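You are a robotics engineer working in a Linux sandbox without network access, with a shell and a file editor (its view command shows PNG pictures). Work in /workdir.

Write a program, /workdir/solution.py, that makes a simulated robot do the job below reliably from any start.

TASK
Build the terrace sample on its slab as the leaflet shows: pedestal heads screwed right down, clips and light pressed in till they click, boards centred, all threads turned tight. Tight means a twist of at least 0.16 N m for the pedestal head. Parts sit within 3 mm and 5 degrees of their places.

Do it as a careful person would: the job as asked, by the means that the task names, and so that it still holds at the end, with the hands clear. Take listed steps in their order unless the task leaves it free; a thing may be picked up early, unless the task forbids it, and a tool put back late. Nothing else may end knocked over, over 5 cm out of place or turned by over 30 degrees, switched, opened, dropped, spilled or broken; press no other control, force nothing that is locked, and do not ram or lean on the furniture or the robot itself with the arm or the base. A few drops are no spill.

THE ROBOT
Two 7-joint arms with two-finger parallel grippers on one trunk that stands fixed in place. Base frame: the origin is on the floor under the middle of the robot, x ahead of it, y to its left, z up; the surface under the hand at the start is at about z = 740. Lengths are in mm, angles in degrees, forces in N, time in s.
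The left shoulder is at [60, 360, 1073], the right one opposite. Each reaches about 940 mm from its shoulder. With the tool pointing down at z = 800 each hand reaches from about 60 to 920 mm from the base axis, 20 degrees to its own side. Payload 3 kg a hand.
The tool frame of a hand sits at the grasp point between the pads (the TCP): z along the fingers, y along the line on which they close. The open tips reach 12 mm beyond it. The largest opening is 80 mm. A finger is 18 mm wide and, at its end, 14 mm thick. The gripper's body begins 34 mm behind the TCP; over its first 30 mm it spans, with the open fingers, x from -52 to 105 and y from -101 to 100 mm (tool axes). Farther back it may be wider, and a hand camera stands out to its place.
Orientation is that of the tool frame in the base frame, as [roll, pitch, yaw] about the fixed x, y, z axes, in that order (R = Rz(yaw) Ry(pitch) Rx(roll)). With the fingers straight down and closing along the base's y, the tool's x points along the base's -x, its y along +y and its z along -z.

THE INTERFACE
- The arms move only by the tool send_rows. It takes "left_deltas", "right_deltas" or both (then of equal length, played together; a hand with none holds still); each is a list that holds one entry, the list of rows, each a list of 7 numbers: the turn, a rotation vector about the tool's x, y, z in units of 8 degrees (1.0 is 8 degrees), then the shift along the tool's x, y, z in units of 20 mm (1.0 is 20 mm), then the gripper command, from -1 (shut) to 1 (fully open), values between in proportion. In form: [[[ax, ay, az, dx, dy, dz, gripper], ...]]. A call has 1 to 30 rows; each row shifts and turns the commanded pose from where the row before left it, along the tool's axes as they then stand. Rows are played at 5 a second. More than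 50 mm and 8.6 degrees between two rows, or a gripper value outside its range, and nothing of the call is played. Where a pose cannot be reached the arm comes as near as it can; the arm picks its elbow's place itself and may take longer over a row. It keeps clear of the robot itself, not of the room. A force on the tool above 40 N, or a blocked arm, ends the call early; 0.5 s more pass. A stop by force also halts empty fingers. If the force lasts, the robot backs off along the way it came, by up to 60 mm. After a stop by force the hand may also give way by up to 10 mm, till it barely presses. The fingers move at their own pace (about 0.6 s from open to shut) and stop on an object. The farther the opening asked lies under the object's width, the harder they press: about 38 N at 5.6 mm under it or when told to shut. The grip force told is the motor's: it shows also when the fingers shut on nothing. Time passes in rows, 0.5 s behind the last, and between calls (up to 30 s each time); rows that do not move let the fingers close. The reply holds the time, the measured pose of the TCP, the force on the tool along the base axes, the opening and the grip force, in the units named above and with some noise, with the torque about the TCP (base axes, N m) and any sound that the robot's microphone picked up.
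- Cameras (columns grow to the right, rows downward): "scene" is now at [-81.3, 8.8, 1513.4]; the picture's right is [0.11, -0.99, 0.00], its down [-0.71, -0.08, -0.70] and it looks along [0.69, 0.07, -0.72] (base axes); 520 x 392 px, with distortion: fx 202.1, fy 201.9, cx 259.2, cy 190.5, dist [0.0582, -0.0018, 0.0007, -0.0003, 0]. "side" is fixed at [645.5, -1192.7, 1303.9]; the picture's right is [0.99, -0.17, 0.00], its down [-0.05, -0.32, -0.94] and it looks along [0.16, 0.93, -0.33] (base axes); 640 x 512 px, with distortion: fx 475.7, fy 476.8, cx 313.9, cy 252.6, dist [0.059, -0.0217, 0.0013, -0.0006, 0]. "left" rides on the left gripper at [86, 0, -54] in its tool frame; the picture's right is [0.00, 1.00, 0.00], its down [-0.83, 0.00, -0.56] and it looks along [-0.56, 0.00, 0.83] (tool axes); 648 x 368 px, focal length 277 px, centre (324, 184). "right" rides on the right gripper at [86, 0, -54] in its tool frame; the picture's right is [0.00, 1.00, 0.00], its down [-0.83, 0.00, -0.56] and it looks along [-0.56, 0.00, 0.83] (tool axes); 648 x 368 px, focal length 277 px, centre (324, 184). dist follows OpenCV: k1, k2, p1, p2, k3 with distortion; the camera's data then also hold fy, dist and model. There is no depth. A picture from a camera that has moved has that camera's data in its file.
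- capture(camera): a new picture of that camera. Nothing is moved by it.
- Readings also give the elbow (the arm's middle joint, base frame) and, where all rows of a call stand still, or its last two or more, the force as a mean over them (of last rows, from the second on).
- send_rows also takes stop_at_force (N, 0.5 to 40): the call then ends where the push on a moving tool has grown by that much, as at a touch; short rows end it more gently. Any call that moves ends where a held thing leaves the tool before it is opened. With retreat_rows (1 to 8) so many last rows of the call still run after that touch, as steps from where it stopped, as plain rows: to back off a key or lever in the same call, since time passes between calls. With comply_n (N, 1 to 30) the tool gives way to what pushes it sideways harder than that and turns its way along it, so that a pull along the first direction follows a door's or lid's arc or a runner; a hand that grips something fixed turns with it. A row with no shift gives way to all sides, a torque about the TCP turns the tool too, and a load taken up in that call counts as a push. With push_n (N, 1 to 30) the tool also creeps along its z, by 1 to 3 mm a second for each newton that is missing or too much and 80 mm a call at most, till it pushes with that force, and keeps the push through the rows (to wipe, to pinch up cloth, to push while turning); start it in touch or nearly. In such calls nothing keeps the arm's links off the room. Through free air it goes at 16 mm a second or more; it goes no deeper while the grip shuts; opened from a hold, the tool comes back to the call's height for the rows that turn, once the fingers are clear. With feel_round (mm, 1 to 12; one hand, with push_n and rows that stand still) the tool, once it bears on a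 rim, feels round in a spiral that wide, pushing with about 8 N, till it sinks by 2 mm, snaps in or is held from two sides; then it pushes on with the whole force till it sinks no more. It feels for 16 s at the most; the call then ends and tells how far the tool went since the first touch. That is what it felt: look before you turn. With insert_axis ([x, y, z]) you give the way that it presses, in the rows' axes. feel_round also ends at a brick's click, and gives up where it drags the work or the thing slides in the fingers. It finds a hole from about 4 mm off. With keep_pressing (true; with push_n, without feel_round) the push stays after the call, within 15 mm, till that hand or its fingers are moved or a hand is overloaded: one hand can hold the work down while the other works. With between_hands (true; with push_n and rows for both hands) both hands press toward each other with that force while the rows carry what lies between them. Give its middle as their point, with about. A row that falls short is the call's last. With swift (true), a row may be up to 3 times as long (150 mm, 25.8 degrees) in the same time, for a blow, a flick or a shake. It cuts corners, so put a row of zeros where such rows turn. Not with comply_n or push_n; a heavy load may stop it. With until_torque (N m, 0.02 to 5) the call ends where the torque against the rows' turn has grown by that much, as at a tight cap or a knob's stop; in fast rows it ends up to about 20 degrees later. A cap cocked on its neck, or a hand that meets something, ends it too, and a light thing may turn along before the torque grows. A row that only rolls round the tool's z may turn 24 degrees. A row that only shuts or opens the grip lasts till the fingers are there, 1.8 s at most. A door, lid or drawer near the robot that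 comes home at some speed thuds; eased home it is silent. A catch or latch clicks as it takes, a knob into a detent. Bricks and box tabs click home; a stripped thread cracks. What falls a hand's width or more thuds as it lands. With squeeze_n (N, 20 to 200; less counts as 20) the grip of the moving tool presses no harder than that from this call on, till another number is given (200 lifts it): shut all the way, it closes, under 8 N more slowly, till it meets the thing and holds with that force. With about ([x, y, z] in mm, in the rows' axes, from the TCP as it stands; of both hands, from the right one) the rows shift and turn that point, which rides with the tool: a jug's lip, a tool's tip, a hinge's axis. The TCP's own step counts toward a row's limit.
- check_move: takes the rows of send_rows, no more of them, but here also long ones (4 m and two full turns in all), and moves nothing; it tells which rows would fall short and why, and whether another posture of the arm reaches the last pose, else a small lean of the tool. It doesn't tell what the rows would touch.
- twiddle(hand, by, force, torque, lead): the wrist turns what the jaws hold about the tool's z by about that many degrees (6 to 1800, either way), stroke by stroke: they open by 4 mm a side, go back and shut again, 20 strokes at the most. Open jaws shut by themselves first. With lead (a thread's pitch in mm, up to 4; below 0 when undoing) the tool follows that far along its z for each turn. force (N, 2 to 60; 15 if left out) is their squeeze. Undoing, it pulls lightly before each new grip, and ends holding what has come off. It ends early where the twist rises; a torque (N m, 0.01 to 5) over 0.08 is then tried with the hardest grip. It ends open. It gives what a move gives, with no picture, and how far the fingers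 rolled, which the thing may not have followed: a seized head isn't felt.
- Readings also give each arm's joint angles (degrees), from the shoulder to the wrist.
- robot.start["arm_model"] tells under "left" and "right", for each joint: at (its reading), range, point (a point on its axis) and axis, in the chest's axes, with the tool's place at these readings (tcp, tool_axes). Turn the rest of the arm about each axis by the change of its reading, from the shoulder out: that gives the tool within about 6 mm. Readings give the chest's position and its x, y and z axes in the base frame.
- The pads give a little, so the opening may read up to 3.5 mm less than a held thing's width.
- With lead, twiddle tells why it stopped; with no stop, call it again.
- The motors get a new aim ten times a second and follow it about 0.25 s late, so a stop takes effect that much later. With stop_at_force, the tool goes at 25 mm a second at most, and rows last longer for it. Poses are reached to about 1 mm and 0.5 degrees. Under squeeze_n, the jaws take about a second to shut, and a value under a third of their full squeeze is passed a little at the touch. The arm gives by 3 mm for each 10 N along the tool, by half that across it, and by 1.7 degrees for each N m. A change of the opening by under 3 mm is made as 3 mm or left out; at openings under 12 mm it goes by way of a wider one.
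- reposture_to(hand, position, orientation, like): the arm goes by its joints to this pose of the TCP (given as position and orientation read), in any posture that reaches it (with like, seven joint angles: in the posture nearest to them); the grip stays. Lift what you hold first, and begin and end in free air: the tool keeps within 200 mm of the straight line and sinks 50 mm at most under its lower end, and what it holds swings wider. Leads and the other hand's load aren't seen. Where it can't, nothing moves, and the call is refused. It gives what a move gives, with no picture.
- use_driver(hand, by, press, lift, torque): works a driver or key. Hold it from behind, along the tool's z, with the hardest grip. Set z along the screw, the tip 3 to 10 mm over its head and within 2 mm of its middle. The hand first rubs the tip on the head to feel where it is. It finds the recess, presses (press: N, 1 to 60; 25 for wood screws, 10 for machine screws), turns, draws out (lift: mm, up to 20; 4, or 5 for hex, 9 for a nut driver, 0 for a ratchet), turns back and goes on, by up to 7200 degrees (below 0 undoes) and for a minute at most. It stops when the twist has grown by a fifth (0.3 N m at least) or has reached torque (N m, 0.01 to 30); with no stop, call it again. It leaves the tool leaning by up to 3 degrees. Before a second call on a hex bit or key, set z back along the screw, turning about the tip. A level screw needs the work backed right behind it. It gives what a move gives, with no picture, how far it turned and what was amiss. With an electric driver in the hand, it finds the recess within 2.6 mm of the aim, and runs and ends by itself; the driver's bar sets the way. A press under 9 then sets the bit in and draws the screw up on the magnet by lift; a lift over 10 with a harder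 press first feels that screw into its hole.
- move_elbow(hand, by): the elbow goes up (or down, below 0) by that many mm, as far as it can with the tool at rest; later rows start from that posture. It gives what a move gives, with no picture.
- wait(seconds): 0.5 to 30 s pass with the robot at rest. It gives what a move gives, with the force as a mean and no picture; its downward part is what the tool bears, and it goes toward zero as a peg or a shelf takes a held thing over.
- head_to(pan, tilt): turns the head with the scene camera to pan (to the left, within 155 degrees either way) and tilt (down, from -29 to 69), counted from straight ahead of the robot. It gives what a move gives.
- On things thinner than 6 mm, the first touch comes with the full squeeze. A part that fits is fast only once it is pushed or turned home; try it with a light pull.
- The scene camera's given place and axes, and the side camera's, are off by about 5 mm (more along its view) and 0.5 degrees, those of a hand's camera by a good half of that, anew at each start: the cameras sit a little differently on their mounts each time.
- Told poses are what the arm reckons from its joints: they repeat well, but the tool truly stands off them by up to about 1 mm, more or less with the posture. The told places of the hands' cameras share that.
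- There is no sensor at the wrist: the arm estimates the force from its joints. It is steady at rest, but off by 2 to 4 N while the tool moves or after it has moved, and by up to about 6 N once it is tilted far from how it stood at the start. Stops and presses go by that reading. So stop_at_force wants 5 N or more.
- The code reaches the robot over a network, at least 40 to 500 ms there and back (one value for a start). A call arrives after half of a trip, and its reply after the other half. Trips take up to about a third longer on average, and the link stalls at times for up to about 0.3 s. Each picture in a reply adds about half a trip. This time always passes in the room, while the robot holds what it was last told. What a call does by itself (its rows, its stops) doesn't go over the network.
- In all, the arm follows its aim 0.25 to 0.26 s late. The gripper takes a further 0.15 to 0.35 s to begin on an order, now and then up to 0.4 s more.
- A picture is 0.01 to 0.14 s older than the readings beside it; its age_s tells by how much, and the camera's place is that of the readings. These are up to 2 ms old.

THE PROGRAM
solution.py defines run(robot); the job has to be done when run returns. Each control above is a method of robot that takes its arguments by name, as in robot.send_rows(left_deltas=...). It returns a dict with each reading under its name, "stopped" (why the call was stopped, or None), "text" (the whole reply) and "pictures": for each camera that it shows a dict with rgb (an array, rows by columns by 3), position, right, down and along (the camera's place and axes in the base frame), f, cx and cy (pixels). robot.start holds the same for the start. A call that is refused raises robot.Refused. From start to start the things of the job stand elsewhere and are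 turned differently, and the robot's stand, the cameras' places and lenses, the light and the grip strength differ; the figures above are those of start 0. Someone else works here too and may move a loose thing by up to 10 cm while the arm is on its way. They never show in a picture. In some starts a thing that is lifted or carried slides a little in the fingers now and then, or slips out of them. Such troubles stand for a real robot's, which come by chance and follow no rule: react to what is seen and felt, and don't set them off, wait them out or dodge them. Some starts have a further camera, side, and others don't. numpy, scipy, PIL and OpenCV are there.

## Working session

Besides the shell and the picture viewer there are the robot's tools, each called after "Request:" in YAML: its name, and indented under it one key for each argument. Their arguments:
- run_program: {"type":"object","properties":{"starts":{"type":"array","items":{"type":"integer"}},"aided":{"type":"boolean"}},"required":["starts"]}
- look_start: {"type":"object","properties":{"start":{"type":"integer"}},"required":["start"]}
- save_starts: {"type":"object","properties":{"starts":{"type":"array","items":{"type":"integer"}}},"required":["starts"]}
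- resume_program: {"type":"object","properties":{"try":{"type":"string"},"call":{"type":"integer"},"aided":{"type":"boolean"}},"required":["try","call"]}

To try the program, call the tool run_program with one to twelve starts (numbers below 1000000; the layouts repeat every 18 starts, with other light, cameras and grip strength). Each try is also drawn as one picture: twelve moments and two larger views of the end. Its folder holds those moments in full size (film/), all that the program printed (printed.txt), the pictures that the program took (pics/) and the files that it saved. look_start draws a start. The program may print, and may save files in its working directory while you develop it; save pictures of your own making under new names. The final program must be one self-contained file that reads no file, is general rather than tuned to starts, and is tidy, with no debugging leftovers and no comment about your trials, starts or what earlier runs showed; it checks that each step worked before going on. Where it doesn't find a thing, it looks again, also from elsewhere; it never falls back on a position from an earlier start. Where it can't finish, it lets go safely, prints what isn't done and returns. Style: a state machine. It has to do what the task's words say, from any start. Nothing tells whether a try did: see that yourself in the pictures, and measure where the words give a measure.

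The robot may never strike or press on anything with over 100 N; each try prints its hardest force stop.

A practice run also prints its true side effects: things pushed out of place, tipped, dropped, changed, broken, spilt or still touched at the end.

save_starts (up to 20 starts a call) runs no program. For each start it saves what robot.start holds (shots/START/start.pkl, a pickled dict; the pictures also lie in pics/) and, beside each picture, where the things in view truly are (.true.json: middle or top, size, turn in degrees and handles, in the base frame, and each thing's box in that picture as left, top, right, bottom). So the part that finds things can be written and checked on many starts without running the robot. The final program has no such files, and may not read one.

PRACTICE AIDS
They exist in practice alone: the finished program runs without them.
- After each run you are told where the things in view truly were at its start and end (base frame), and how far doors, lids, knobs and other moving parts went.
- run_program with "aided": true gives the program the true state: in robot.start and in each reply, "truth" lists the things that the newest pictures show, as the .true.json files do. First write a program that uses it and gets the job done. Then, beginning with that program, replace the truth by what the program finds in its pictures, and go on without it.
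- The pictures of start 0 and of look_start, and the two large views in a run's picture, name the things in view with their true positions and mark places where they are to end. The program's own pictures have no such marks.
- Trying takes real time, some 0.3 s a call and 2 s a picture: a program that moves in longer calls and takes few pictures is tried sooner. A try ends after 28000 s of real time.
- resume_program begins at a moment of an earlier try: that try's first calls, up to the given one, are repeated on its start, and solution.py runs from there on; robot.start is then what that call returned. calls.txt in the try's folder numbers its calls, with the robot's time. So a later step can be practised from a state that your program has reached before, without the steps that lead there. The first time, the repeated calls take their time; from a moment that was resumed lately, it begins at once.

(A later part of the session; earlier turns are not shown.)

View /workdir/tmp/m_scene.png

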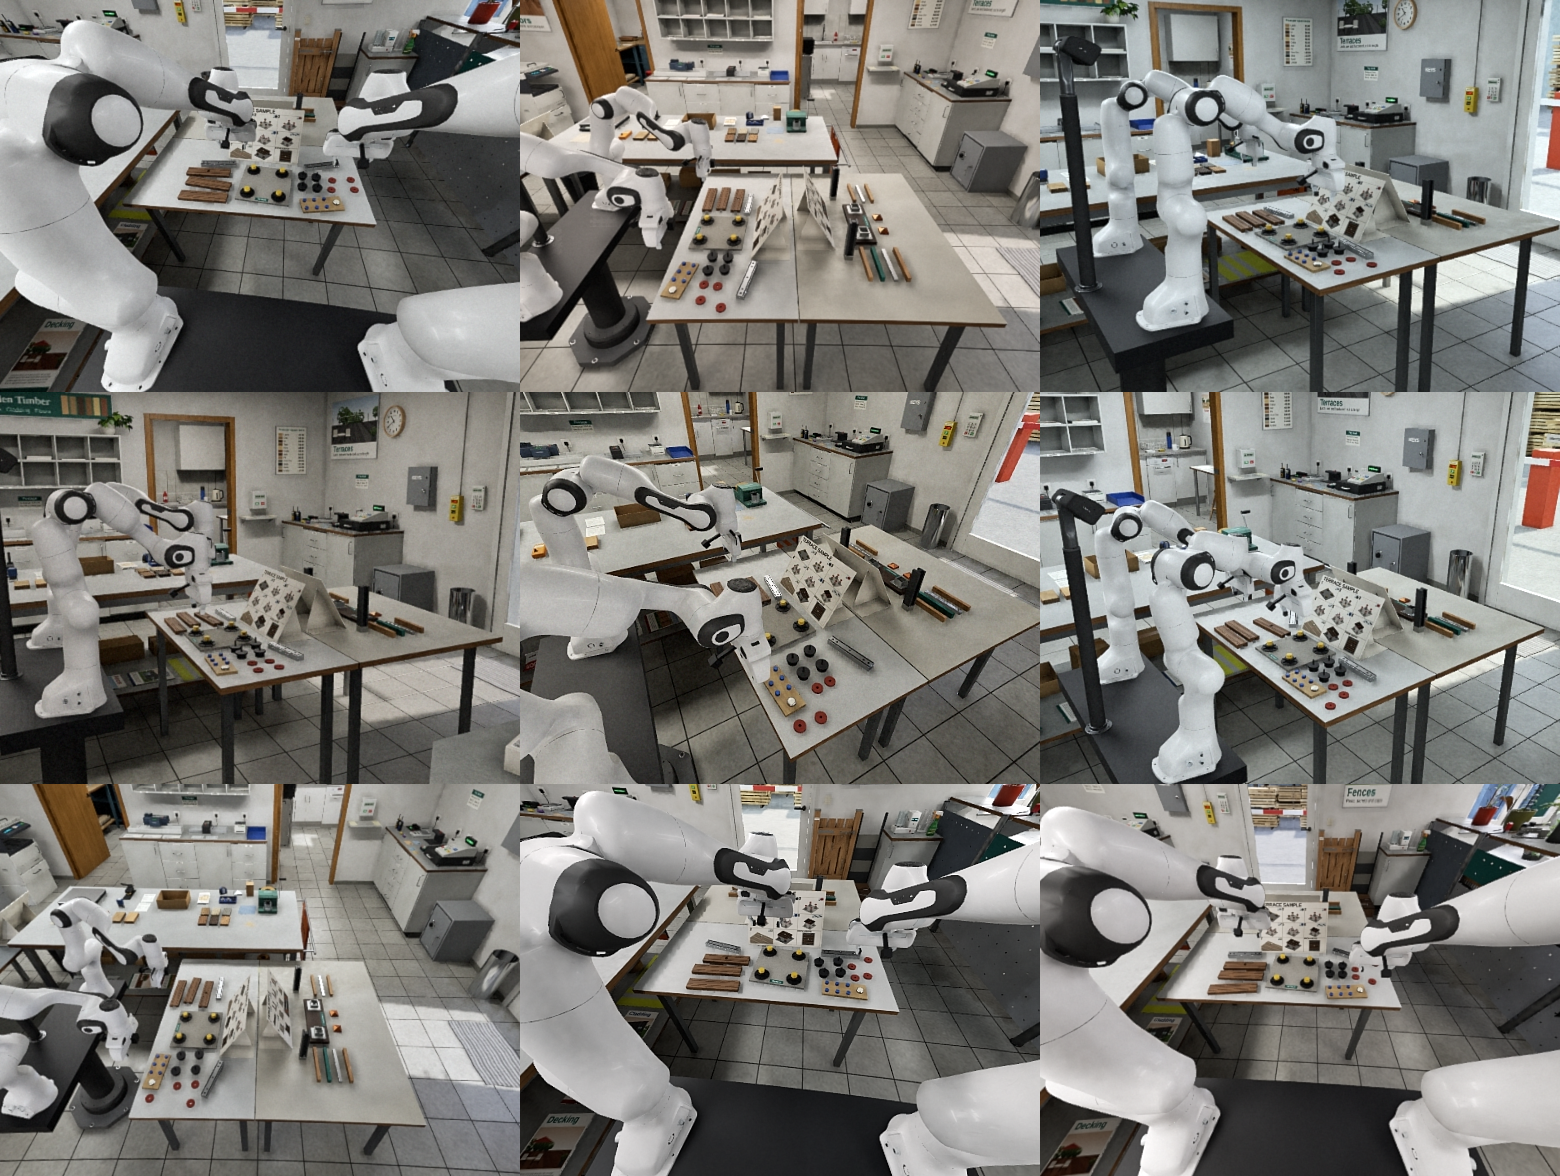

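View /workdir/tmp/m_left.png

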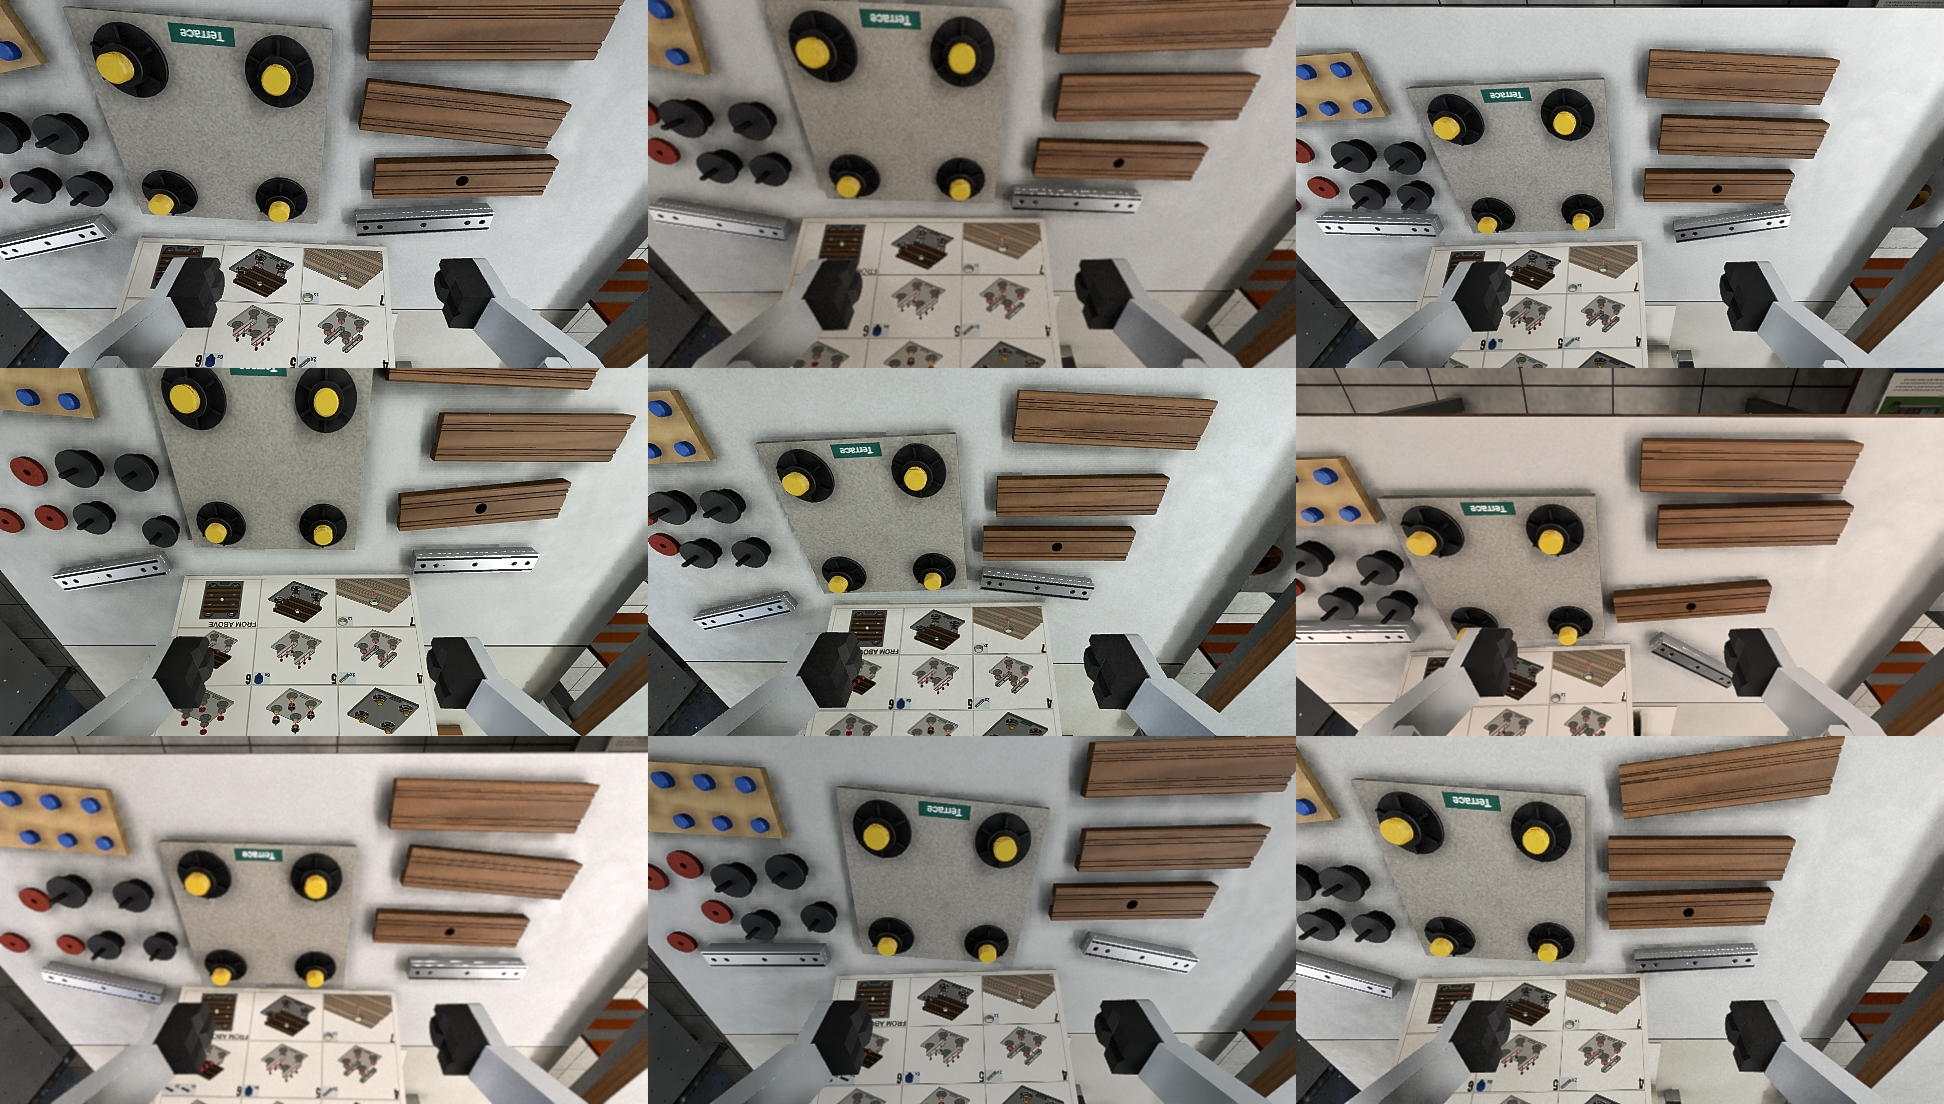

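View /workdir/tmp/m_right.png

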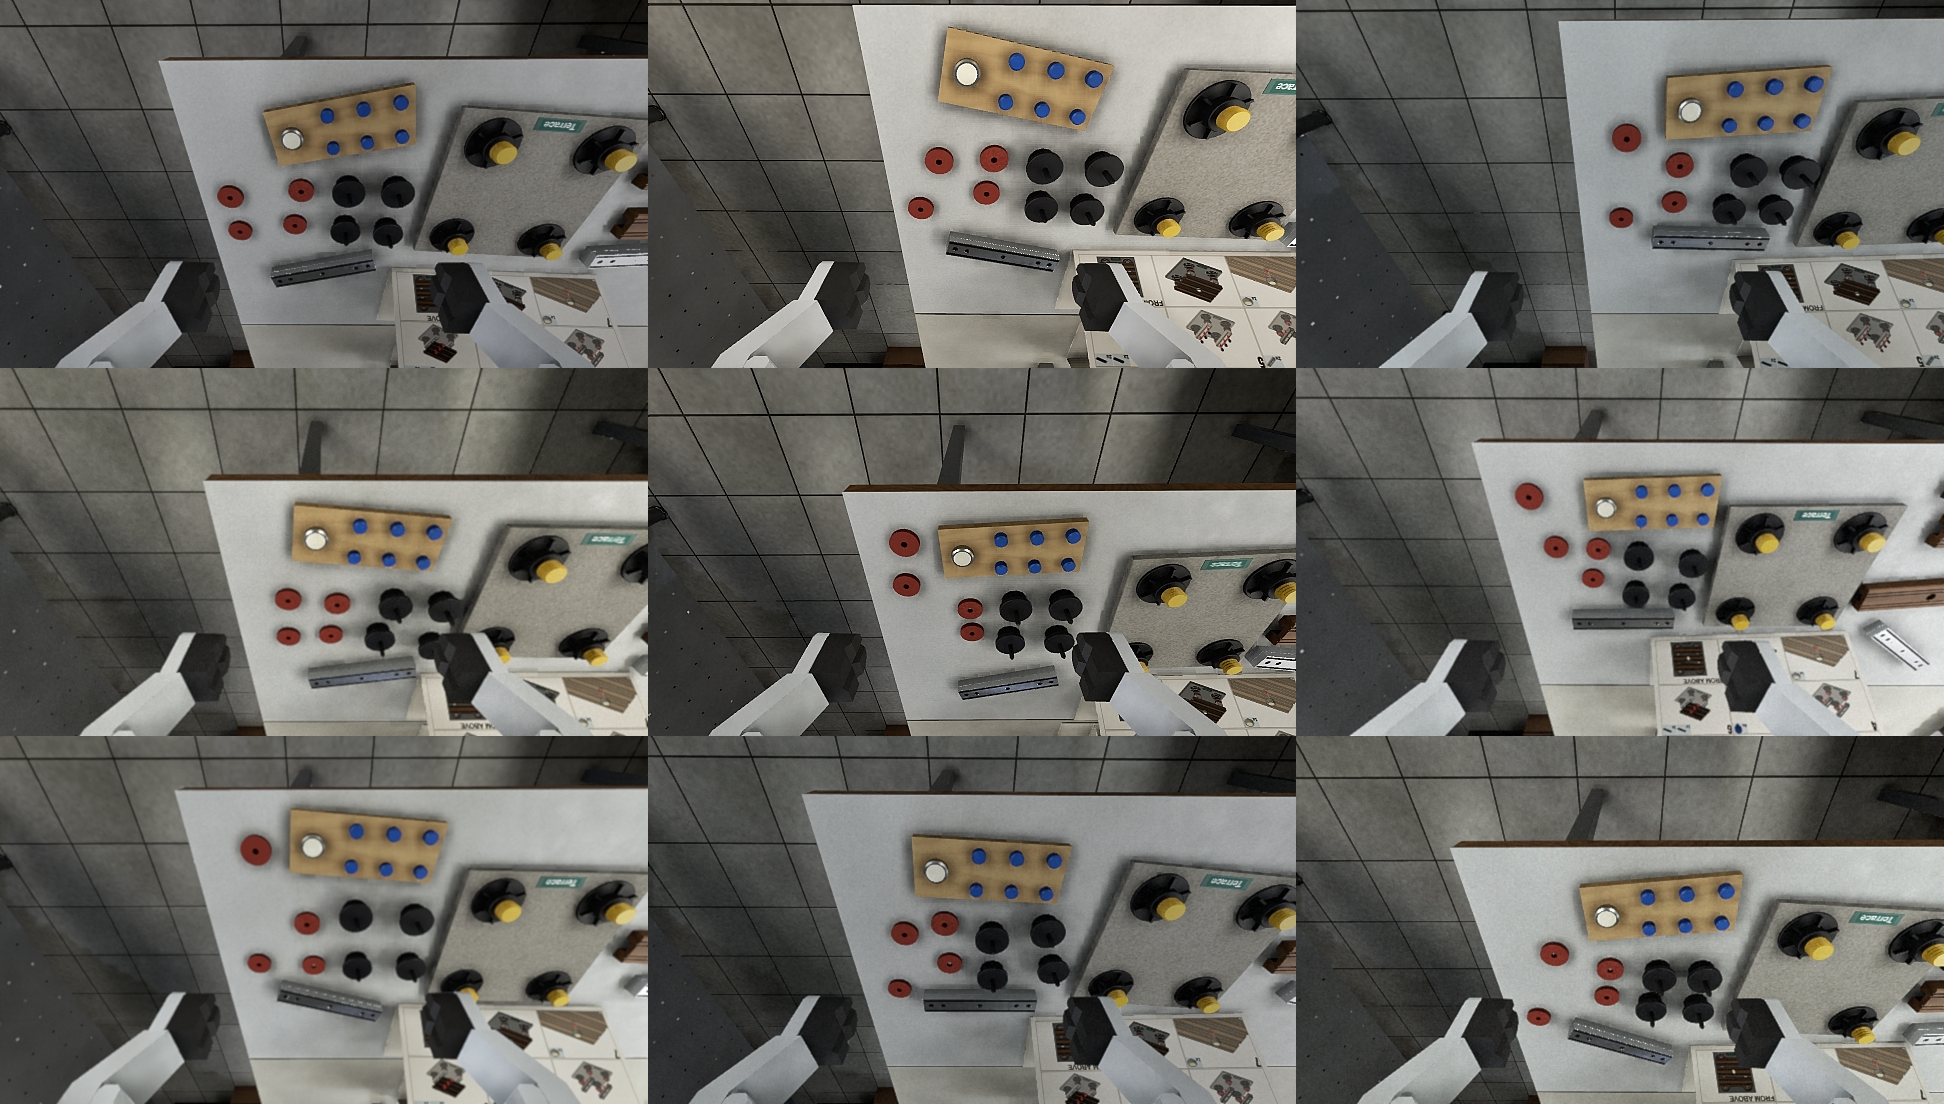

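```bash
mkdir -p /workdir/dev && cd /workdir && cat > dev/lib0.py <<'E'
import numpy as np, cv2, pickle, time
from scipy.spatial.transform import Rotation as Rot

DOWN = np.diag([-1.0, 1.0, -1.0])
def Rz(a): return Rot.from_euler('z', a, degrees=True).as_matrix()
def Ry(a): return Rot.from_euler('y', a, degrees=True).as_matrix()
def Rx(a): return Rot.from_euler('x', a, degrees=True).as_matrix()

class Arm:
    def __init__(s, robot, side, st):
        s.robot, s.side, s.st = robot, side, st
        s.grip = st['r'][side+'_width']/40-1
    @property
    def r(s): return s.st['r']
    @property
    def p(s): return np.array(s.r[s.side+'_position'], float)
    @property
    def R(s): return Rot.from_euler('xyz', s.r[s.side+'_orientation'], degrees=True).as_matrix()
    @property
    def F(s): return np.array(s.r[s.side+'_force'], float)
    @property
    def w(s): return s.r[s.side+'_width']
    def rows(s, p1, R1, step=45., astep=8., p0=None, R0=None):
        p0 = s.p if p0 is None else p0
        R0 = s.R if R0 is None else R0
        p1 = np.array(p1, float)
        rv = Rot.from_matrix(R0.T @ R1).as_rotvec(degrees=True)
        n = max(1, int(np.ceil(max(np.linalg.norm(p1-p0)/step, np.linalg.norm(rv)/astep))))
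        out = []
        R = R0
        for i in range(n):
            d = R.T @ (p1-p0)/n
            out.append([*(rv/n/8), *(d/20), s.grip])
            R = R @ Rot.from_rotvec(rv/n, degrees=True).as_matrix()
        return [[float(x) for x in r] for r in out]
    def send(s, rows, **kw):
        for i in range(0, len(rows), 30):
            r = s.robot.send_rows(**{s.side+'_deltas': [rows[i:i+30]]}, **kw)
            s.st['r'] = r
            if r['stopped']:
                print('STOP', s.side, r['stopped'])
                break
        return r
    def move(s, p, R=None, width=None, step=45., astep=8., **kw):
        if width is not None: s.grip = width/40-1
        R = s.R if R is None else R
        r = s.send(s.rows(p, R, step, astep), **kw)
        print('move', s.side, np.round(p,1), '->', s.p, 'aerr %.2f' % np.degrees(np.linalg.norm(Rot.from_matrix(s.R.T@R).as_rotvec())), 'F', s.F, 'w', s.w, 'J', s.r[s.side+'_joint angles'], 't', s.r['clock'])
        return r
    def still(s, n=1, width=None, **kw):
        if width is not None: s.grip = width/40-1
        return s.send([[0,0,0,0,0,0,s.grip]]*n, **kw)
    def pic(s, name=None):
        r = s.robot.capture(camera=s.side)
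        pc = r['pictures'][s.side]
        if name:
            cv2.imwrite(name+'.png', pc['rgb'][:,:,::-1])
            pickle.dump(r, open(name+'.pkl','wb'))
        return pc
    def look(s, target, dist, R, name=None):
        cam = np.array(target, float) - dist * R @ np.array([-0.5613,0,0.8277])
        s.move(cam - R @ np.array([86,0,-54.]), R)
        return s.pic(name)
E
cat > dev/e1.py <<'E'
def run(robot):
    st = {'r': robot.start}
    L, R = Arm(robot,'left',st), Arm(robot,'right',st)
    print([m for m in dir(robot) if not m.startswith('_')])
    Rl = Ry(-28) @ DOWN
    r = L.move([700,60,1000], Rl)
    print(r['text']); print(r.keys(), r['pictures'].keys())
    L.pic('a0')
    for k,(y,z) in enumerate([(40,880)]):
        L.look([960,y,z], 260, Rl, f'a{k+1}')
    r = robot.capture(camera='left'); print(r['text'], r.keys())
    pickle.dump(r.get('truth'), open('truth.pkl','wb'))
    print(r.get('truth'))
E
cat dev/lib0.py dev/e1.py > solution.py
```

```text
(no output)
```

Request:
run_program:
  starts: [0]
  aided: true

```text
start 0: the program ran to its end; ended at 4 s after 5 calls; force stops 0; side effects: none; picture: runs/002_start0/film.png
truly, at the start (base frame, mm): pedestal slab middle [715.0, 60.0, 766.0], turned -94.0 degrees; joist pad middle [710.0, -286.0, 744.0], turned -82.0 degrees; joist pad middle [723.0, -404.0, 744.0], turned -89.0 degrees; joist pad middle [784.0, -301.0, 744.0], turned -86.0 degrees; joist pad middle [799.0, -400.0, 744.0], turned -116.0 degrees; aluminium joist middle [851.0, 347.0, 752.0], turned 4.0 degrees; aluminium joist middle [894.0, -253.0, 752.0], turned 15.0 degrees; reeded teak board middle [589.0, 362.0, 750.0], turned -90.0 degrees; drilled teak board middle [772.0, 385.0, 750.0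], turned -88.0 degrees; reeded teak board middle [682.0, 361.0, 750.0], turned -96.0 degrees; pedestal head middle [705.0, -135.0, 766.0], turned -83.0 degrees; pedestal head middle [703.0, -211.0, 766.0], turned -85.0 degrees; pedestal head middle [791.0, -139.0, 766.0], turned -85.0 degrees; pedestal head middle [785.0, -213.0, 766.0], turned -90.0 degrees; board clip middle [563.0, -150.0, 754.0], turned -80.0 degrees; board clip middle [571.0, -197.0, 754.0], turned -80.0 degrees
truly, at the end (base frame, mm): pedestal slab middle [715.0, 60.0, 766.0], turned -94.0 degrees; joist pad middle [710.0, -286.0, 744.0], turned -82.0 degrees; joist pad middle [723.0, -404.0, 744.0], turned -89.0 degrees; joist pad middle [784.0, -301.0, 744.0], turned -86.0 degrees; joist pad middle [799.0, -400.0, 744.0], turned -116.0 degrees; aluminium joist middle [851.0, 347.0, 752.0], turned 4.0 degrees; aluminium joist middle [894.0, -253.0, 752.0], turned 15.0 degrees; reeded teak board middle [589.0, 362.0, 750.0], turned -90.0 degrees; drilled teak board middle [772.0, 385.0, 750.0], turned -88.0 degrees; reeded teak board middle [682.0, 361.0, 750.0], turned -96.0 degrees; pedestal head middle [705.0, -135.0, 766.0], turned -83.0 degrees; pedestal head middle [703.0, -211.0, 766.0], turned -85.0 degrees; pedestal head middle [791.0, -139.0, 766.0], turned -85.0 degrees; pedestal head middle [785.0, -213.0, 766.0], turned -90.0 degrees; board clip middle [563.0, -150.0, 754.0], turned -80.0 degrees; board clip middle [571.0, -197.0, 754.0], turned -80.0 degrees

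move left [831.4  40.  994.2] -> [830.6  40.2 995.9] aerr 0.36 F [1.  0.1 0.7] w 80.0 J [21.9, 46.0, 2.9, 69.2, -19.9, 40.4, 35.5] t 3.6
taken dict_keys(['stopped', 'text', 'taken', 'truth', 'pictures'])
[{'name': 'pedestal slab', 'centre': [715.0, 60.0, 766.0], 'size': [270.0, 270.0, 53.0], 'yaw': -94.0, 'tilt': 0, 'foot_top_z': [740.0, 793.0]}, {'name': 'joist pad', 'centre': [710.0, -286.0, 744.0], 'size': [42.0, 40.0, 8.0], 'yaw': -82.0, 'tilt': 0, 'foot_top_z': [740.0, 748.0]}, {'name': 'joist pad', 'centre': [723.0, -404.0, 744.0], 'size': [42.0, 40.0, 8.0], 'yaw': -89.0, 'tilt': 0, 'foot_top_z': [740.0, 748.0]}, {'name': 'joist pad', 'centre': [784.0, -301.0, 744.0], 'size': [42.0, 40.0, 8.0], 'yaw': -86.0, 'tilt': 0, 'foot_top_z': [740.0, 748.0]}, {'name': 'joist pad', 'centre': [799.0, -400.0, 744.0], 'size': [42.0, 40.0, 8.0], 'yaw': -116.0, 'tilt': 0, 'foot_top_z': [740.0, 748.0]}, {'name': 'aluminium joist', 'centre': [851.0, 347.0, 752.0], 'size': [36.0, 204.0, 24.0], 'yaw': 4.0, 'tilt': 0, 'foot_top_z': [740.0, 764.0]}, {'name': 'aluminium joist', 'centre': [894.0, -253.0, 752.0], 'size': [36.0, 204.0, 24.0], 'yaw': 15.0, 'tilt': 0, 'foot_top_z': [740.0, 764.0]}, {'name': 'reeded teak board', 'centre': [589.0, 362.0, 750.0], 'size': [240.0, 58.0, 21.0], 'yaw': -90.0, 'tilt': 0, 'foot_top_z': [740.0, 761.0]}, {'name': 'drilled teak board', 'centre': [772.0, 385.0, 750.0], 'size': [240.0, 58.0, 21.0], 'yaw': -88.0, 'tilt': 0, 'foot_top_z': [740.0, 761.0]}, {'name': 'reeded teak board', 'centre': [682.0, 361.0, 750.0], 'size': [240.0, 58.0, 21.0], 'yaw': -96.0, 'tilt': 0, 'foot_top_z': [740.0, 761.0]}, {'name': 'pedestal head', 'centre': [705.0, -135.0, 766.0], 'size': [52.0, 52.0, 53.0], 'yaw': -83.0, 'tilt': 0, 'foot_top_z': [740.0, 793.0]}, {'name': 'pedestal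 head', 'centre': [703.0, -211.0, 766.0], 'size': [52.0, 52.0, 53.0], 'yaw': -85.0, 'tilt': 0, 'foot_top_z': [740.0, 793.0]}, {'name': 'pedestal head', 'centre': [791.0, -139.0, 766.0], 'size': [52.0, 52.0, 53.0], 'yaw': -85.0, 'tilt': 0, 'foot_top_z': [740.0, 793.0]}, {'name': 'pedestal head', 'centre': [785.0, -213.0, 766.0], 'size': [52.0, 52.0, 53.0], 'yaw': -90.0, 'tilt': 0, 'foot_top_z': [740.0, 793.0]}, {'name': 'board clip', 'centre': [563.0, -150.0, 754.0], 'size': [18.0, 18.0, 20.0], 'yaw': -80.0, 'tilt': 0, 'foot_top_z': [744.0, 764.0]}, {'name': 'board clip', 'centre': [571.0, -197.0, 754.0], 'size': [18.0, 18.0, 20.0], 'yaw': -80.0, 'tilt': 0, 'foot_top_z': [744.0, 764.0]}]
```

```bash
cd /workdir && ls -R runs | head -50; cat runs/002_start0/printed.txt | cut -c1-400; cat runs/002_start0/calls.txt
```

```text
runs:
002_start0

runs/002_start0:
a0.pkl
a0.png
a1.pkl
a1.png
calls.txt
film
film.png
pics
printed.txt
solution.py
truth.pkl

runs/002_start0/film:
00_0s.png
01_0s.png
02_0s.png
03_0s.png
04_0s.png
05_0s.png
06_4s.png
07_4s.png
08_4s.png
09_4s.png
10_4s.png
11_4s.png

runs/002_start0/pics:
000_left.json
000_left.png
000_right.json
000_right.png
000_scene.json
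000_scene.png
000_side.json
000_side.png
002_left.json
002_left.png
004_left.json
004_left.png
005_left.json
005_left.png
['Refused', 'start']
move left [ 700   60 1000] -> [ 700.7   60.8 1000.5] aerr 0.27 F [0.5 0.7 0.9] w 80.0 J [25.1, 22.0, 0.6, 107.3, -26.3, 27.7, 46.8] t 2.2
clock: 2.2
left_position: [700.7, 60.8, 1000.5]
left_orientation: [-179.9, 27.8, -179.8]
left_force: [0.5, 0.7, 0.9]
left_wrist_torque: [-0.21, 0.04, 0.01]
left_width: 80.0
left_grasp_force: 0.0
left_joint angles: [25.1, 22.0, 0.6, 107.3, -26.3, 27.7, 46.8]
left_elbow: [235.9, 276.0, 1334.8]
right_position: [534.8, -246.2, 1056.2]
right_orientation: [-180.0, 0.0, -180.0]
right_force: [-1.1, -0.2, 0.0]
right_wrist_torque: [0.2, -0.08, 0.15]
right_width: 80.0
right_grasp_force: 0.0
right_joint angles: [7.7, -9.2, 5.6, 131.3, 1.1, 57.8, 12.7]
right_elbow: [89.0, -348.0, 1398.0]
left joints allow a turn about the tool's z of: [270.0, -120.0]
chest position: [0.1, -0.2, 1072.9]
chest axes: [[1.0, 0.0, 0.0], [0.0, 1.0, 0.0], [0.0, 0.0, 1.0]]
head pan, tilt: [6.1, 45.8]
dict_keys(['stopped', 'text', 'clock', 'left_position', 'left_orientation', 'left_force', 'left_wrist_torque', 'left_width', 'left_grasp_force', 'left_joint angles', 'left_elbow', 'right_position', 'right_orientation', 'right_force', 'right_wrist_torque', 'right_width', 'right_grasp_force', 'right_joint angles', 'right_elbow', "left joints allow a turn about the tool's z of", 'chest position', 'ch
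move left [831.4  40.  994.2] -> [830.6  40.2 995.9] aerr 0.36 F [1.  0.1 0.7] w 80.0 J [21.9, 46.0, 2.9, 69.2, -19.9, 40.4, 35.5] t 3.6
taken dict_keys(['stopped', 'text', 'taken', 'truth', 'pictures'])
[{'name': 'pedestal slab', 'centre': [715.0, 60.0, 766.0], 'size': [270.0, 270.0, 53.0], 'yaw': -94.0, 'tilt': 0, 'foot_top_z': [740.0, 793.0]}, {'name': 'joist pad', 'centre': [710.0, -286.0, 744.0], 'size': [42.0, 40.0, 8.0], 'yaw': -82.0, 'tilt': 0, 'foot_top_z': [740.0, 748.0]}, {'name': 'joist pad', 'centre': [723.0, -404.0, 744.0], 'size': [42.0, 40.0, 8.0], 'yaw': -89.0, 'tilt': 0, 'foot_to
1 2.2 s send_rows
2 2.3 s capture
3 3.6 s send_rows
4 3.7 s capture
5 3.9 s capture
```

View /workdir/runs/002_start0/film.png

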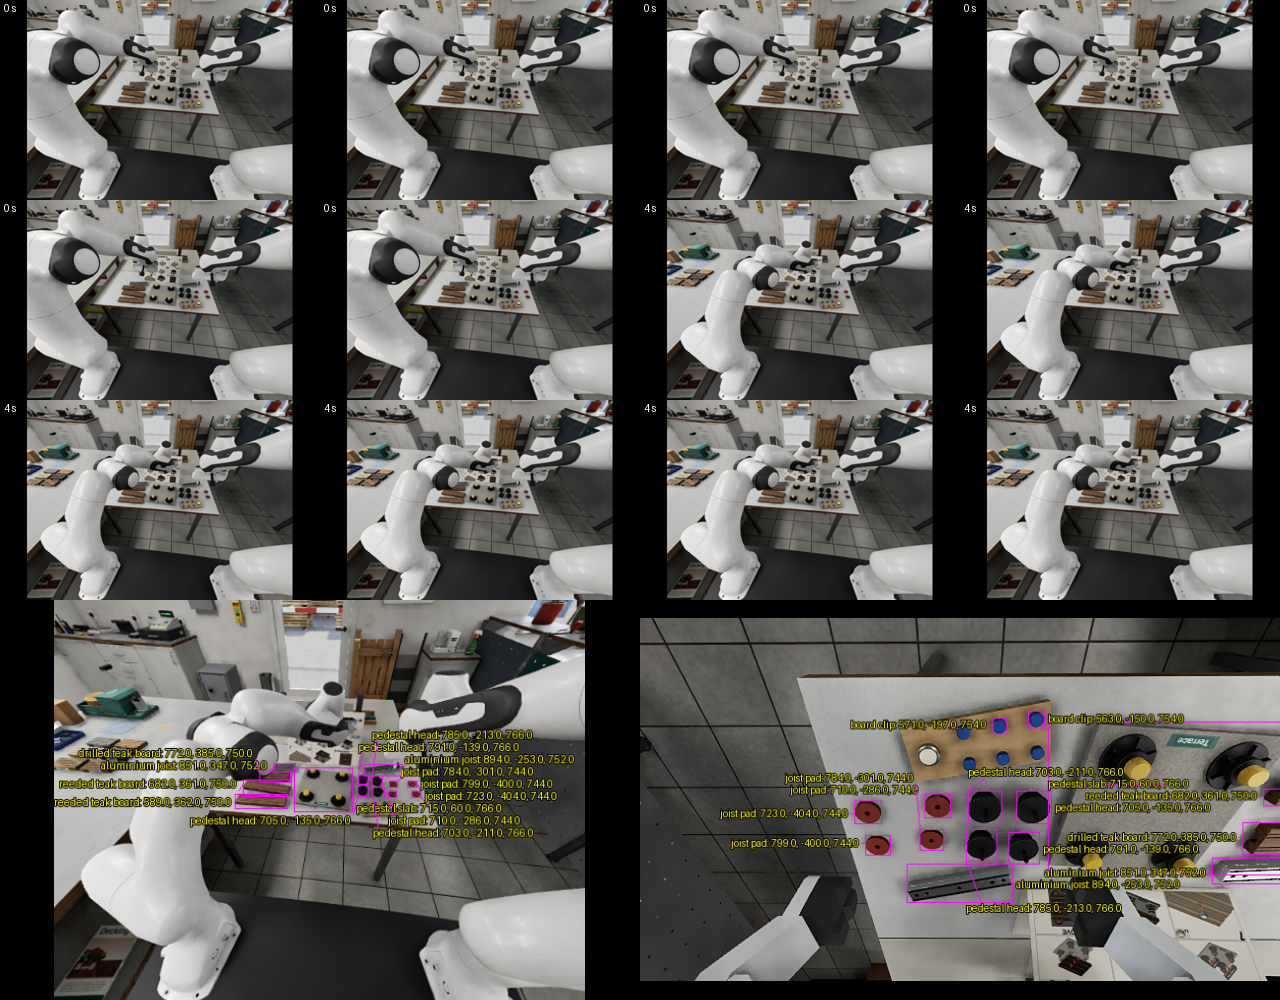

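```bash
cd /workdir && python3 -c "
import cv2
a=cv2.imread('runs/002_start0/a1.png')[::-1,::-1]
cv2.imwrite('tmp/v.png',cv2.resize(a,None,fx=2.5,fy=2.5,interpolation=cv2.INTER_CUBIC))"
```

```text
(no output)
```

View /workdir/tmp/v.png

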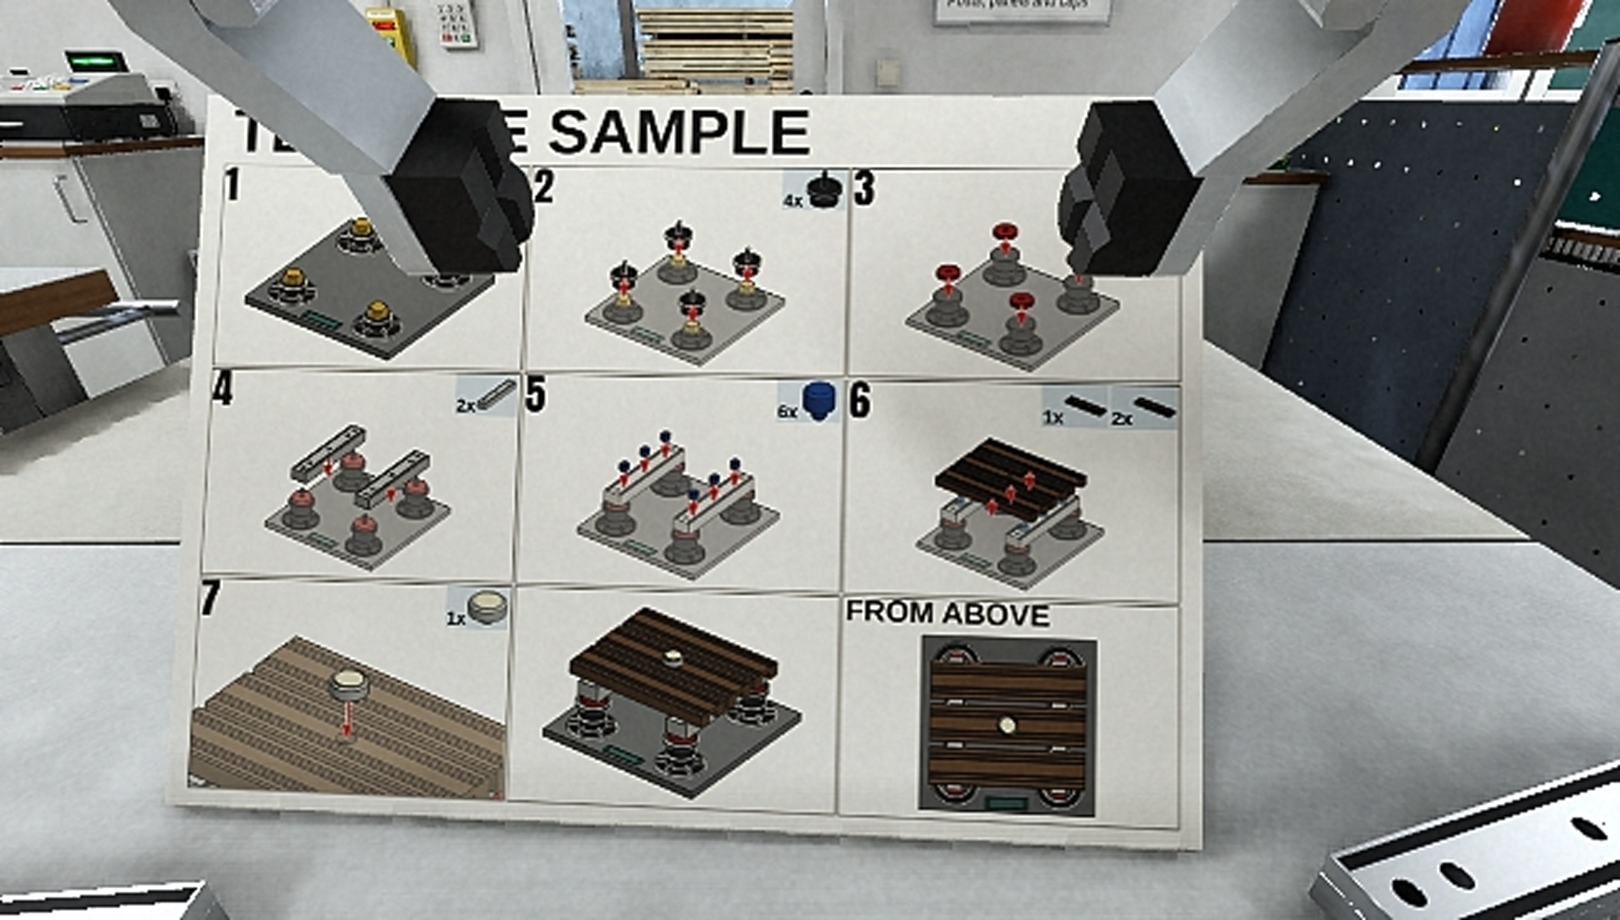

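```bash
cd /workdir && cat > dev/geo.py <<'E'
import numpy as np, pickle, cv2
def load(p, cam=None):
    r=pickle.load(open(p,'rb')); pcs=r['pictures']
    return pcs[cam] if cam else list(pcs.values())[0]
def ray(pc,u,v):
    d=np.array(pc['along'])+np.array(pc['right'])*(u-pc['cx'])/pc['f']+np.array(pc['down'])*(v-pc['cy'])/pc['f']
    return np.array(pc['position']),d/np.linalg.norm(d)
def onz(pc,u,v,z):
    o,d=ray(pc,u,v); return o+d*(z-o[2])/d[2]
def proj(pc,P):
    P=np.array(P,float)-pc['position']; z=P@pc['along']
    return np.stack([pc['cx']+pc['f']*(P@pc['right'])/z, pc['cy']+pc['f']*(P@pc['down'])/z],-1)
def tri(obs):
    A=np.zeros((3,3));b=np.zeros(3)
    for pc,u,v in obs:
        o,d=ray(pc,u,v); M=np.eye(3)-np.outer(d,d); A+=M; b+=M@o
    return np.linalg.solve(A,b)
E
python3 -c "
import sys; sys.path.insert(0,'dev')
from geo import *
pc=load('runs/002_start0/a1.pkl')
f=lambda u,v:(647-u/2.5,367-v/2.5)
a=onz(pc,*f(167,803),740); b=onz(pc,*f(1203,852),740); print(a,b,np.linalg.norm(a-b))
e=(b-a)/np.linalg.norm(b-a)
for (u,v),q in (((208,97),a),((1203,97),b)):
    o,d=ray(pc,*f(u,v)); t=((q-o)@e)/(d@e); print(o+t*d)
"

```

```text
[920.12447433 308.18118759 740.        ] [ 895.51026542 -113.29707161  740.        ] 422.196378786004
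[1070.98310684  299.37108692 1000.99590416]
[1046.199821   -122.09729824  999.59886598]
```

```bash
cd /workdir && cat > dev/e2.py <<'E'
def run(robot):
    st = {'r': robot.start}
    L, R = Arm(robot,'left',st), Arm(robot,'right',st)
    Rl = Rz(-3.3) @ Ry(-26) @ DOWN
    L.move([700,60,1000], Rl)
    a=np.array([920,308,740.]); b=np.array([895.5,-113.3,740]); up=np.array([151,-9,260.])
    def P(s,t): return a+(b-a)*s+up*t
    for k,(s,t) in enumerate([(0.5,0.8),(0.83,0.8),(0.83,0.5),(0.5,0.5),(0.18,0.5),(0.18,0.24),(0.5,0.24),(0.83,0.24)]):
        L.look(P(s,t), 135, Rl, f'leaf{k}')
    L.move([700,200,950], DOWN)
    V = Ry(34)@DOWN
    L.look([851,347,764], 170, DOWN, 'joistL_a')
    L.look([772,385,761], 170, DOWN, 'boardD_a')
    L.look([682,361,761], 170, DOWN, 'boardR_a')
    L.move([700,200,950], DOWN)
    L.move([650,330,900], Rz(-90)@DOWN)
    L.look([589,482,750], 160, Rz(-90)@Ry(-20)@DOWN, 'board_end')
    L.look([772,505,750], 160, Rz(-90)@Ry(-20)@DOWN, 'board_end2')
    L.look([845,449,750], 160, Rz(-90)@Ry(-20)@DOWN, 'joist_end')
    L.move([650,330,950], Rz(-90)@DOWN)
    L.move([650,330,950], DOWN)
    L.look([640,145,780], 150, DOWN, 'stud_a')
    L.look([640,145,780], 160, Ry(-30)@DOWN, 'stud_b')
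    L.move([600,330,1000], DOWN)
    R.look([703,-173,770], 170, DOWN, 'head_a')
    R.look([703,-173,780], 170, Ry(-30)@DOWN, 'head_b')
    R.look([715,-340,748], 140, DOWN, 'pad_a')
    R.look([715,-340,748], 150, Ry(-30)@DOWN, 'pad_b')
    R.look([600,-190,760], 140, DOWN, 'clip_a')
    R.look([600,-190,760], 150, Ry(-30)@DOWN, 'clip_b')
    R.look([610,-300,760], 140, DOWN, 'light_a')
    R.look([610,-300,760], 150, Ry(-30)@DOWN, 'light_b')
    R.move([650,-250,950], DOWN)
    R.look([894,-253,764], 170, DOWN, 'joistR_a')
E
cat dev/lib0.py dev/e2.py > solution.py
```

```text
(no output)
```

Request:
run_program:
  starts: [0]

```text
start 0: the program ran to its end; ended at 60 s after 58 calls; force stops 0; side effects: none; picture: runs/003_start0/film.png
truly, at the start (base frame, mm): pedestal slab middle [715.0, 60.0, 766.0], turned -94.0 degrees; joist pad middle [710.0, -286.0, 744.0], turned -82.0 degrees; joist pad middle [723.0, -404.0, 744.0], turned -89.0 degrees; joist pad middle [784.0, -301.0, 744.0], turned -86.0 degrees; joist pad middle [799.0, -400.0, 744.0], turned -116.0 degrees; aluminium joist middle [851.0, 347.0, 752.0], turned 4.0 degrees; aluminium joist middle [894.0, -253.0, 752.0], turned 15.0 degrees; reeded teak board middle [589.0, 362.0, 750.0], turned -90.0 degrees; drilled teak board middle [772.0, 385.0, 750.0], turned -88.0 degrees; reeded teak board middle [682.0, 361.0, 750.0], turned -96.0 degrees; pedestal head middle [705.0, -135.0, 766.0], turned -83.0 degrees; pedestal head middle [703.0, -211.0, 766.0], turned -85.0 degrees; pedestal head middle [791.0, -139.0, 766.0], turned -85.0 degrees; pedestal head middle [785.0, -213.0, 766.0], turned -90.0 degrees; board clip middle [563.0, -150.0, 754.0], turned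 -80.0 degrees; board clip middle [571.0, -197.0, 754.0], turned -80.0 degrees
truly, at the end (base frame, mm): pedestal slab middle [715.0, 60.0, 766.0], turned -94.0 degrees; joist pad middle [710.0, -286.0, 744.0], turned -82.0 degrees; joist pad middle [723.0, -404.0, 744.0], turned -89.0 degrees; joist pad middle [784.0, -301.0, 744.0], turned -86.0 degrees; joist pad middle [799.0, -400.0, 744.0], turned -116.0 degrees; aluminium joist middle [851.0, 347.0, 752.0], turned 4.0 degrees; aluminium joist middle [894.0, -253.0, 752.0], turned 15.0 degrees; reeded teak board middle [589.0, 362.0, 750.0], turned -90.0 degrees; drilled teak board middle [772.0, 385.0, 750.0], turned -88.0 degrees; reeded teak board middle [682.0, 361.0, 750.0], turned -96.0 degrees; pedestal head middle [705.0, -135.0, 766.0], turned -83.0 degrees; pedestal head middle [703.0, -211.0, 766.0], turned -85.0 degrees; pedestal head middle [791.0, -139.0, 766.0], turned -85.0 degrees; pedestal head middle [785.0, -213.0, 766.0], turned -90.0 degrees; board clip middle [563.0, -150.0, 754.0], turned -80.0 degrees; board clip middle [571.0, -197.0, 754.0], turned -80.0 degrees
14.1, 121.4, 19.0, 40.6, -126.0] t 25.5
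move left [772.  535.4 822.4] -> [772.  536.3 822.5] aerr 0.28 F [0.9 0.4 0.6] w 80.0 J [-25.7, 55.9, 11.4, 70.1, 10.5, 61.7, -114.2] t 27.3
move left [845.  479.4 822.4] -> [843.  478.4 822.3] aerr 0.20 F [ 1.1 -0.2  0.5] w 80.0 J [-16.5, 78.4, 11.7, 28.9, 7.9, 77.9, -105.7] t 29.1
move left [650 330 950] -> [650.6 331.4 950.2] aerr 0.74 F [ 1.5 -1.2 -0.3] w 80.0 J [-8.8, 15.6, 11.9, 117.4, -4.0, 46.8, -84.3] t 31.6
move left [650 330 950] -> [650.7 330.  950.2] aerr 0.58 F [ 0.6 -0.9  1.5] w 80.0 J [1.7, 15.8, 1.3, 116.4, -0.4, 48.3, 2.9] t 34.7
move left [641.8 145.  850.2] -> [641.7 144.9 850.4] aerr 0.35 F [ 0.6 -0.7  1.7] w 80.0 J [15.6, 30.0, 4.9, 111.4, -4.2, 39.0, 22.9] t 36.3
move left [597.5 145.  846. ] -> [598.5 146.  845.1] aerr 0.28 F [0.5 0.5 1.2] w 80.0 J [55.9, 29.4, -37.1, 135.2, -30.6, -8.4, 58.3] t 38.6
move left [ 600  330 1000] -> [ 598.5  328.7 1000.2] aerr 0.42 F [ 1.  -0.5  0.5] w 80.0 J [4.2, 3.3, -1.0, 125.5, 0.5, 51.1, 2.6] t 40.6
move right [ 693.6 -173.   856.7] -> [ 693.5 -173.2  857.4] aerr 0.22 F [-1.1 -0.7  1.1] w 80.0 J [11.3, 35.0, 5.7, 101.4, -4.7, 44.0, 19.3] t 42.4
move right [ 651.5 -173.   850.4] -> [ 650.5 -172.4  849.5] aerr 0.33 F [-2.1 -1.  -1.4] w 80.0 J [40.3, 30.3, -25.5, 128.4, -25.1, -5.4, 46.8] t 44.1
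move right [ 722.4 -340.   809.9] -> [ 722.1 -339.3  810.7] aerr 0.44 F [-1.2  0.4 -1. ] w 80.0 J [-8.1, 40.9, 10.7, 99.9, -10.4, 40.5, 8.1] t 45.9
move right [ 681.5 -340.   809.7] -> [ 682.6 -341.1  809.2] aerr 0.33 F [-2.3 -1.9 -1.2] w 80.0 J [7.1, 35.2, -8.8, 126.8, -18.9, -12.7, 20.8] t 48.2
move right [ 607.4 -190.   821.9] -> [ 605.9 -190.9  821.2] aerr 0.33 F [-0.3 -1.3  0.7] w 80.0 J [8.3, 27.3, 8.6, 122.3, -8.1, 30.7, 22.6] t 49.8
move right [ 566.5 -190.   821.7] -> [ 567.2 -190.   821.9] aerr 0.36 F [-1.8 -1.8 -1.4] w 80.0 J [57.8, 31.4, -41.4, 142.8, -27.1, -17.2, 54.0] t 51.4
move right [ 617.4 -300.   821.9] -> [ 617.9 -299.7  823.1] aerr 0.37 F [ 0.9 -0.2  0.3] w 80.0 J [-9.1, 26.4, 14.5, 124.6, -13.4, 30.1, 15.4] t 53.2
move right [ 576.5 -300.   821.7] -> [ 576.  -299.7  821.2] aerr 0.28 F [-0.8 -0.2 -0.8] w 80.0 J [34.6, 28.1, -32.0, 146.0, -26.3, -22.6, 36.9] t 54.8
move right [ 650 -250  950] -> [ 650.  -249.2  950.8] aerr 0.42 F [-1.9 -2.  -0.6] w 80.0 J [-1.7, 17.4, 13.1, 114.7, -5.7, 48.5, 14.5] t 56.6
move right [ 884.6 -253.   850.7] -> [ 860.  -252.5  860.3] aerr 0.17 F [-0.6  0.  -1.6] w 80.0 J [4.8, 73.1, 8.6, 32.0, -8.3, 75.0, 9.4] t 59.4
```

```bash
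cd /workdir && cat > dev/mont.py <<'E'
import sys, cv2, numpy as np
# mont.py out scale cols files...
out,sc,cols=sys.argv[1],float(sys.argv[2]),int(sys.argv[3])
ims=[]
for f in sys.argv[4:]:
    a=cv2.imread(f)[::-1,::-1]
    a=cv2.resize(a,None,fx=sc,fy=sc,interpolation=cv2.INTER_CUBIC if sc>1 else cv2.INTER_AREA).copy()
    cv2.putText(a,f.split('/')[-1],(4,a.shape[0]-6),0,0.5,(0,255,255),1)
    ims.append(a)
while len(ims)%cols: ims.append(np.zeros_like(ims[0]))
cv2.imwrite(out,np.vstack([np.hstack(ims[i:i+cols]) for i in range(0,len(ims),cols)]))
E
cd runs/003_start0; python3 ../../dev/mont.py ../../tmp/v1.png 1.5 2 leaf0.png leaf2.png leaf3.png leaf4.png;  python3 ../../dev/mont.py ../../tmp/v2.png 1.5 2 leaf1.png leaf5.png leaf6.png leaf7.png
```

```text
(no output)
```

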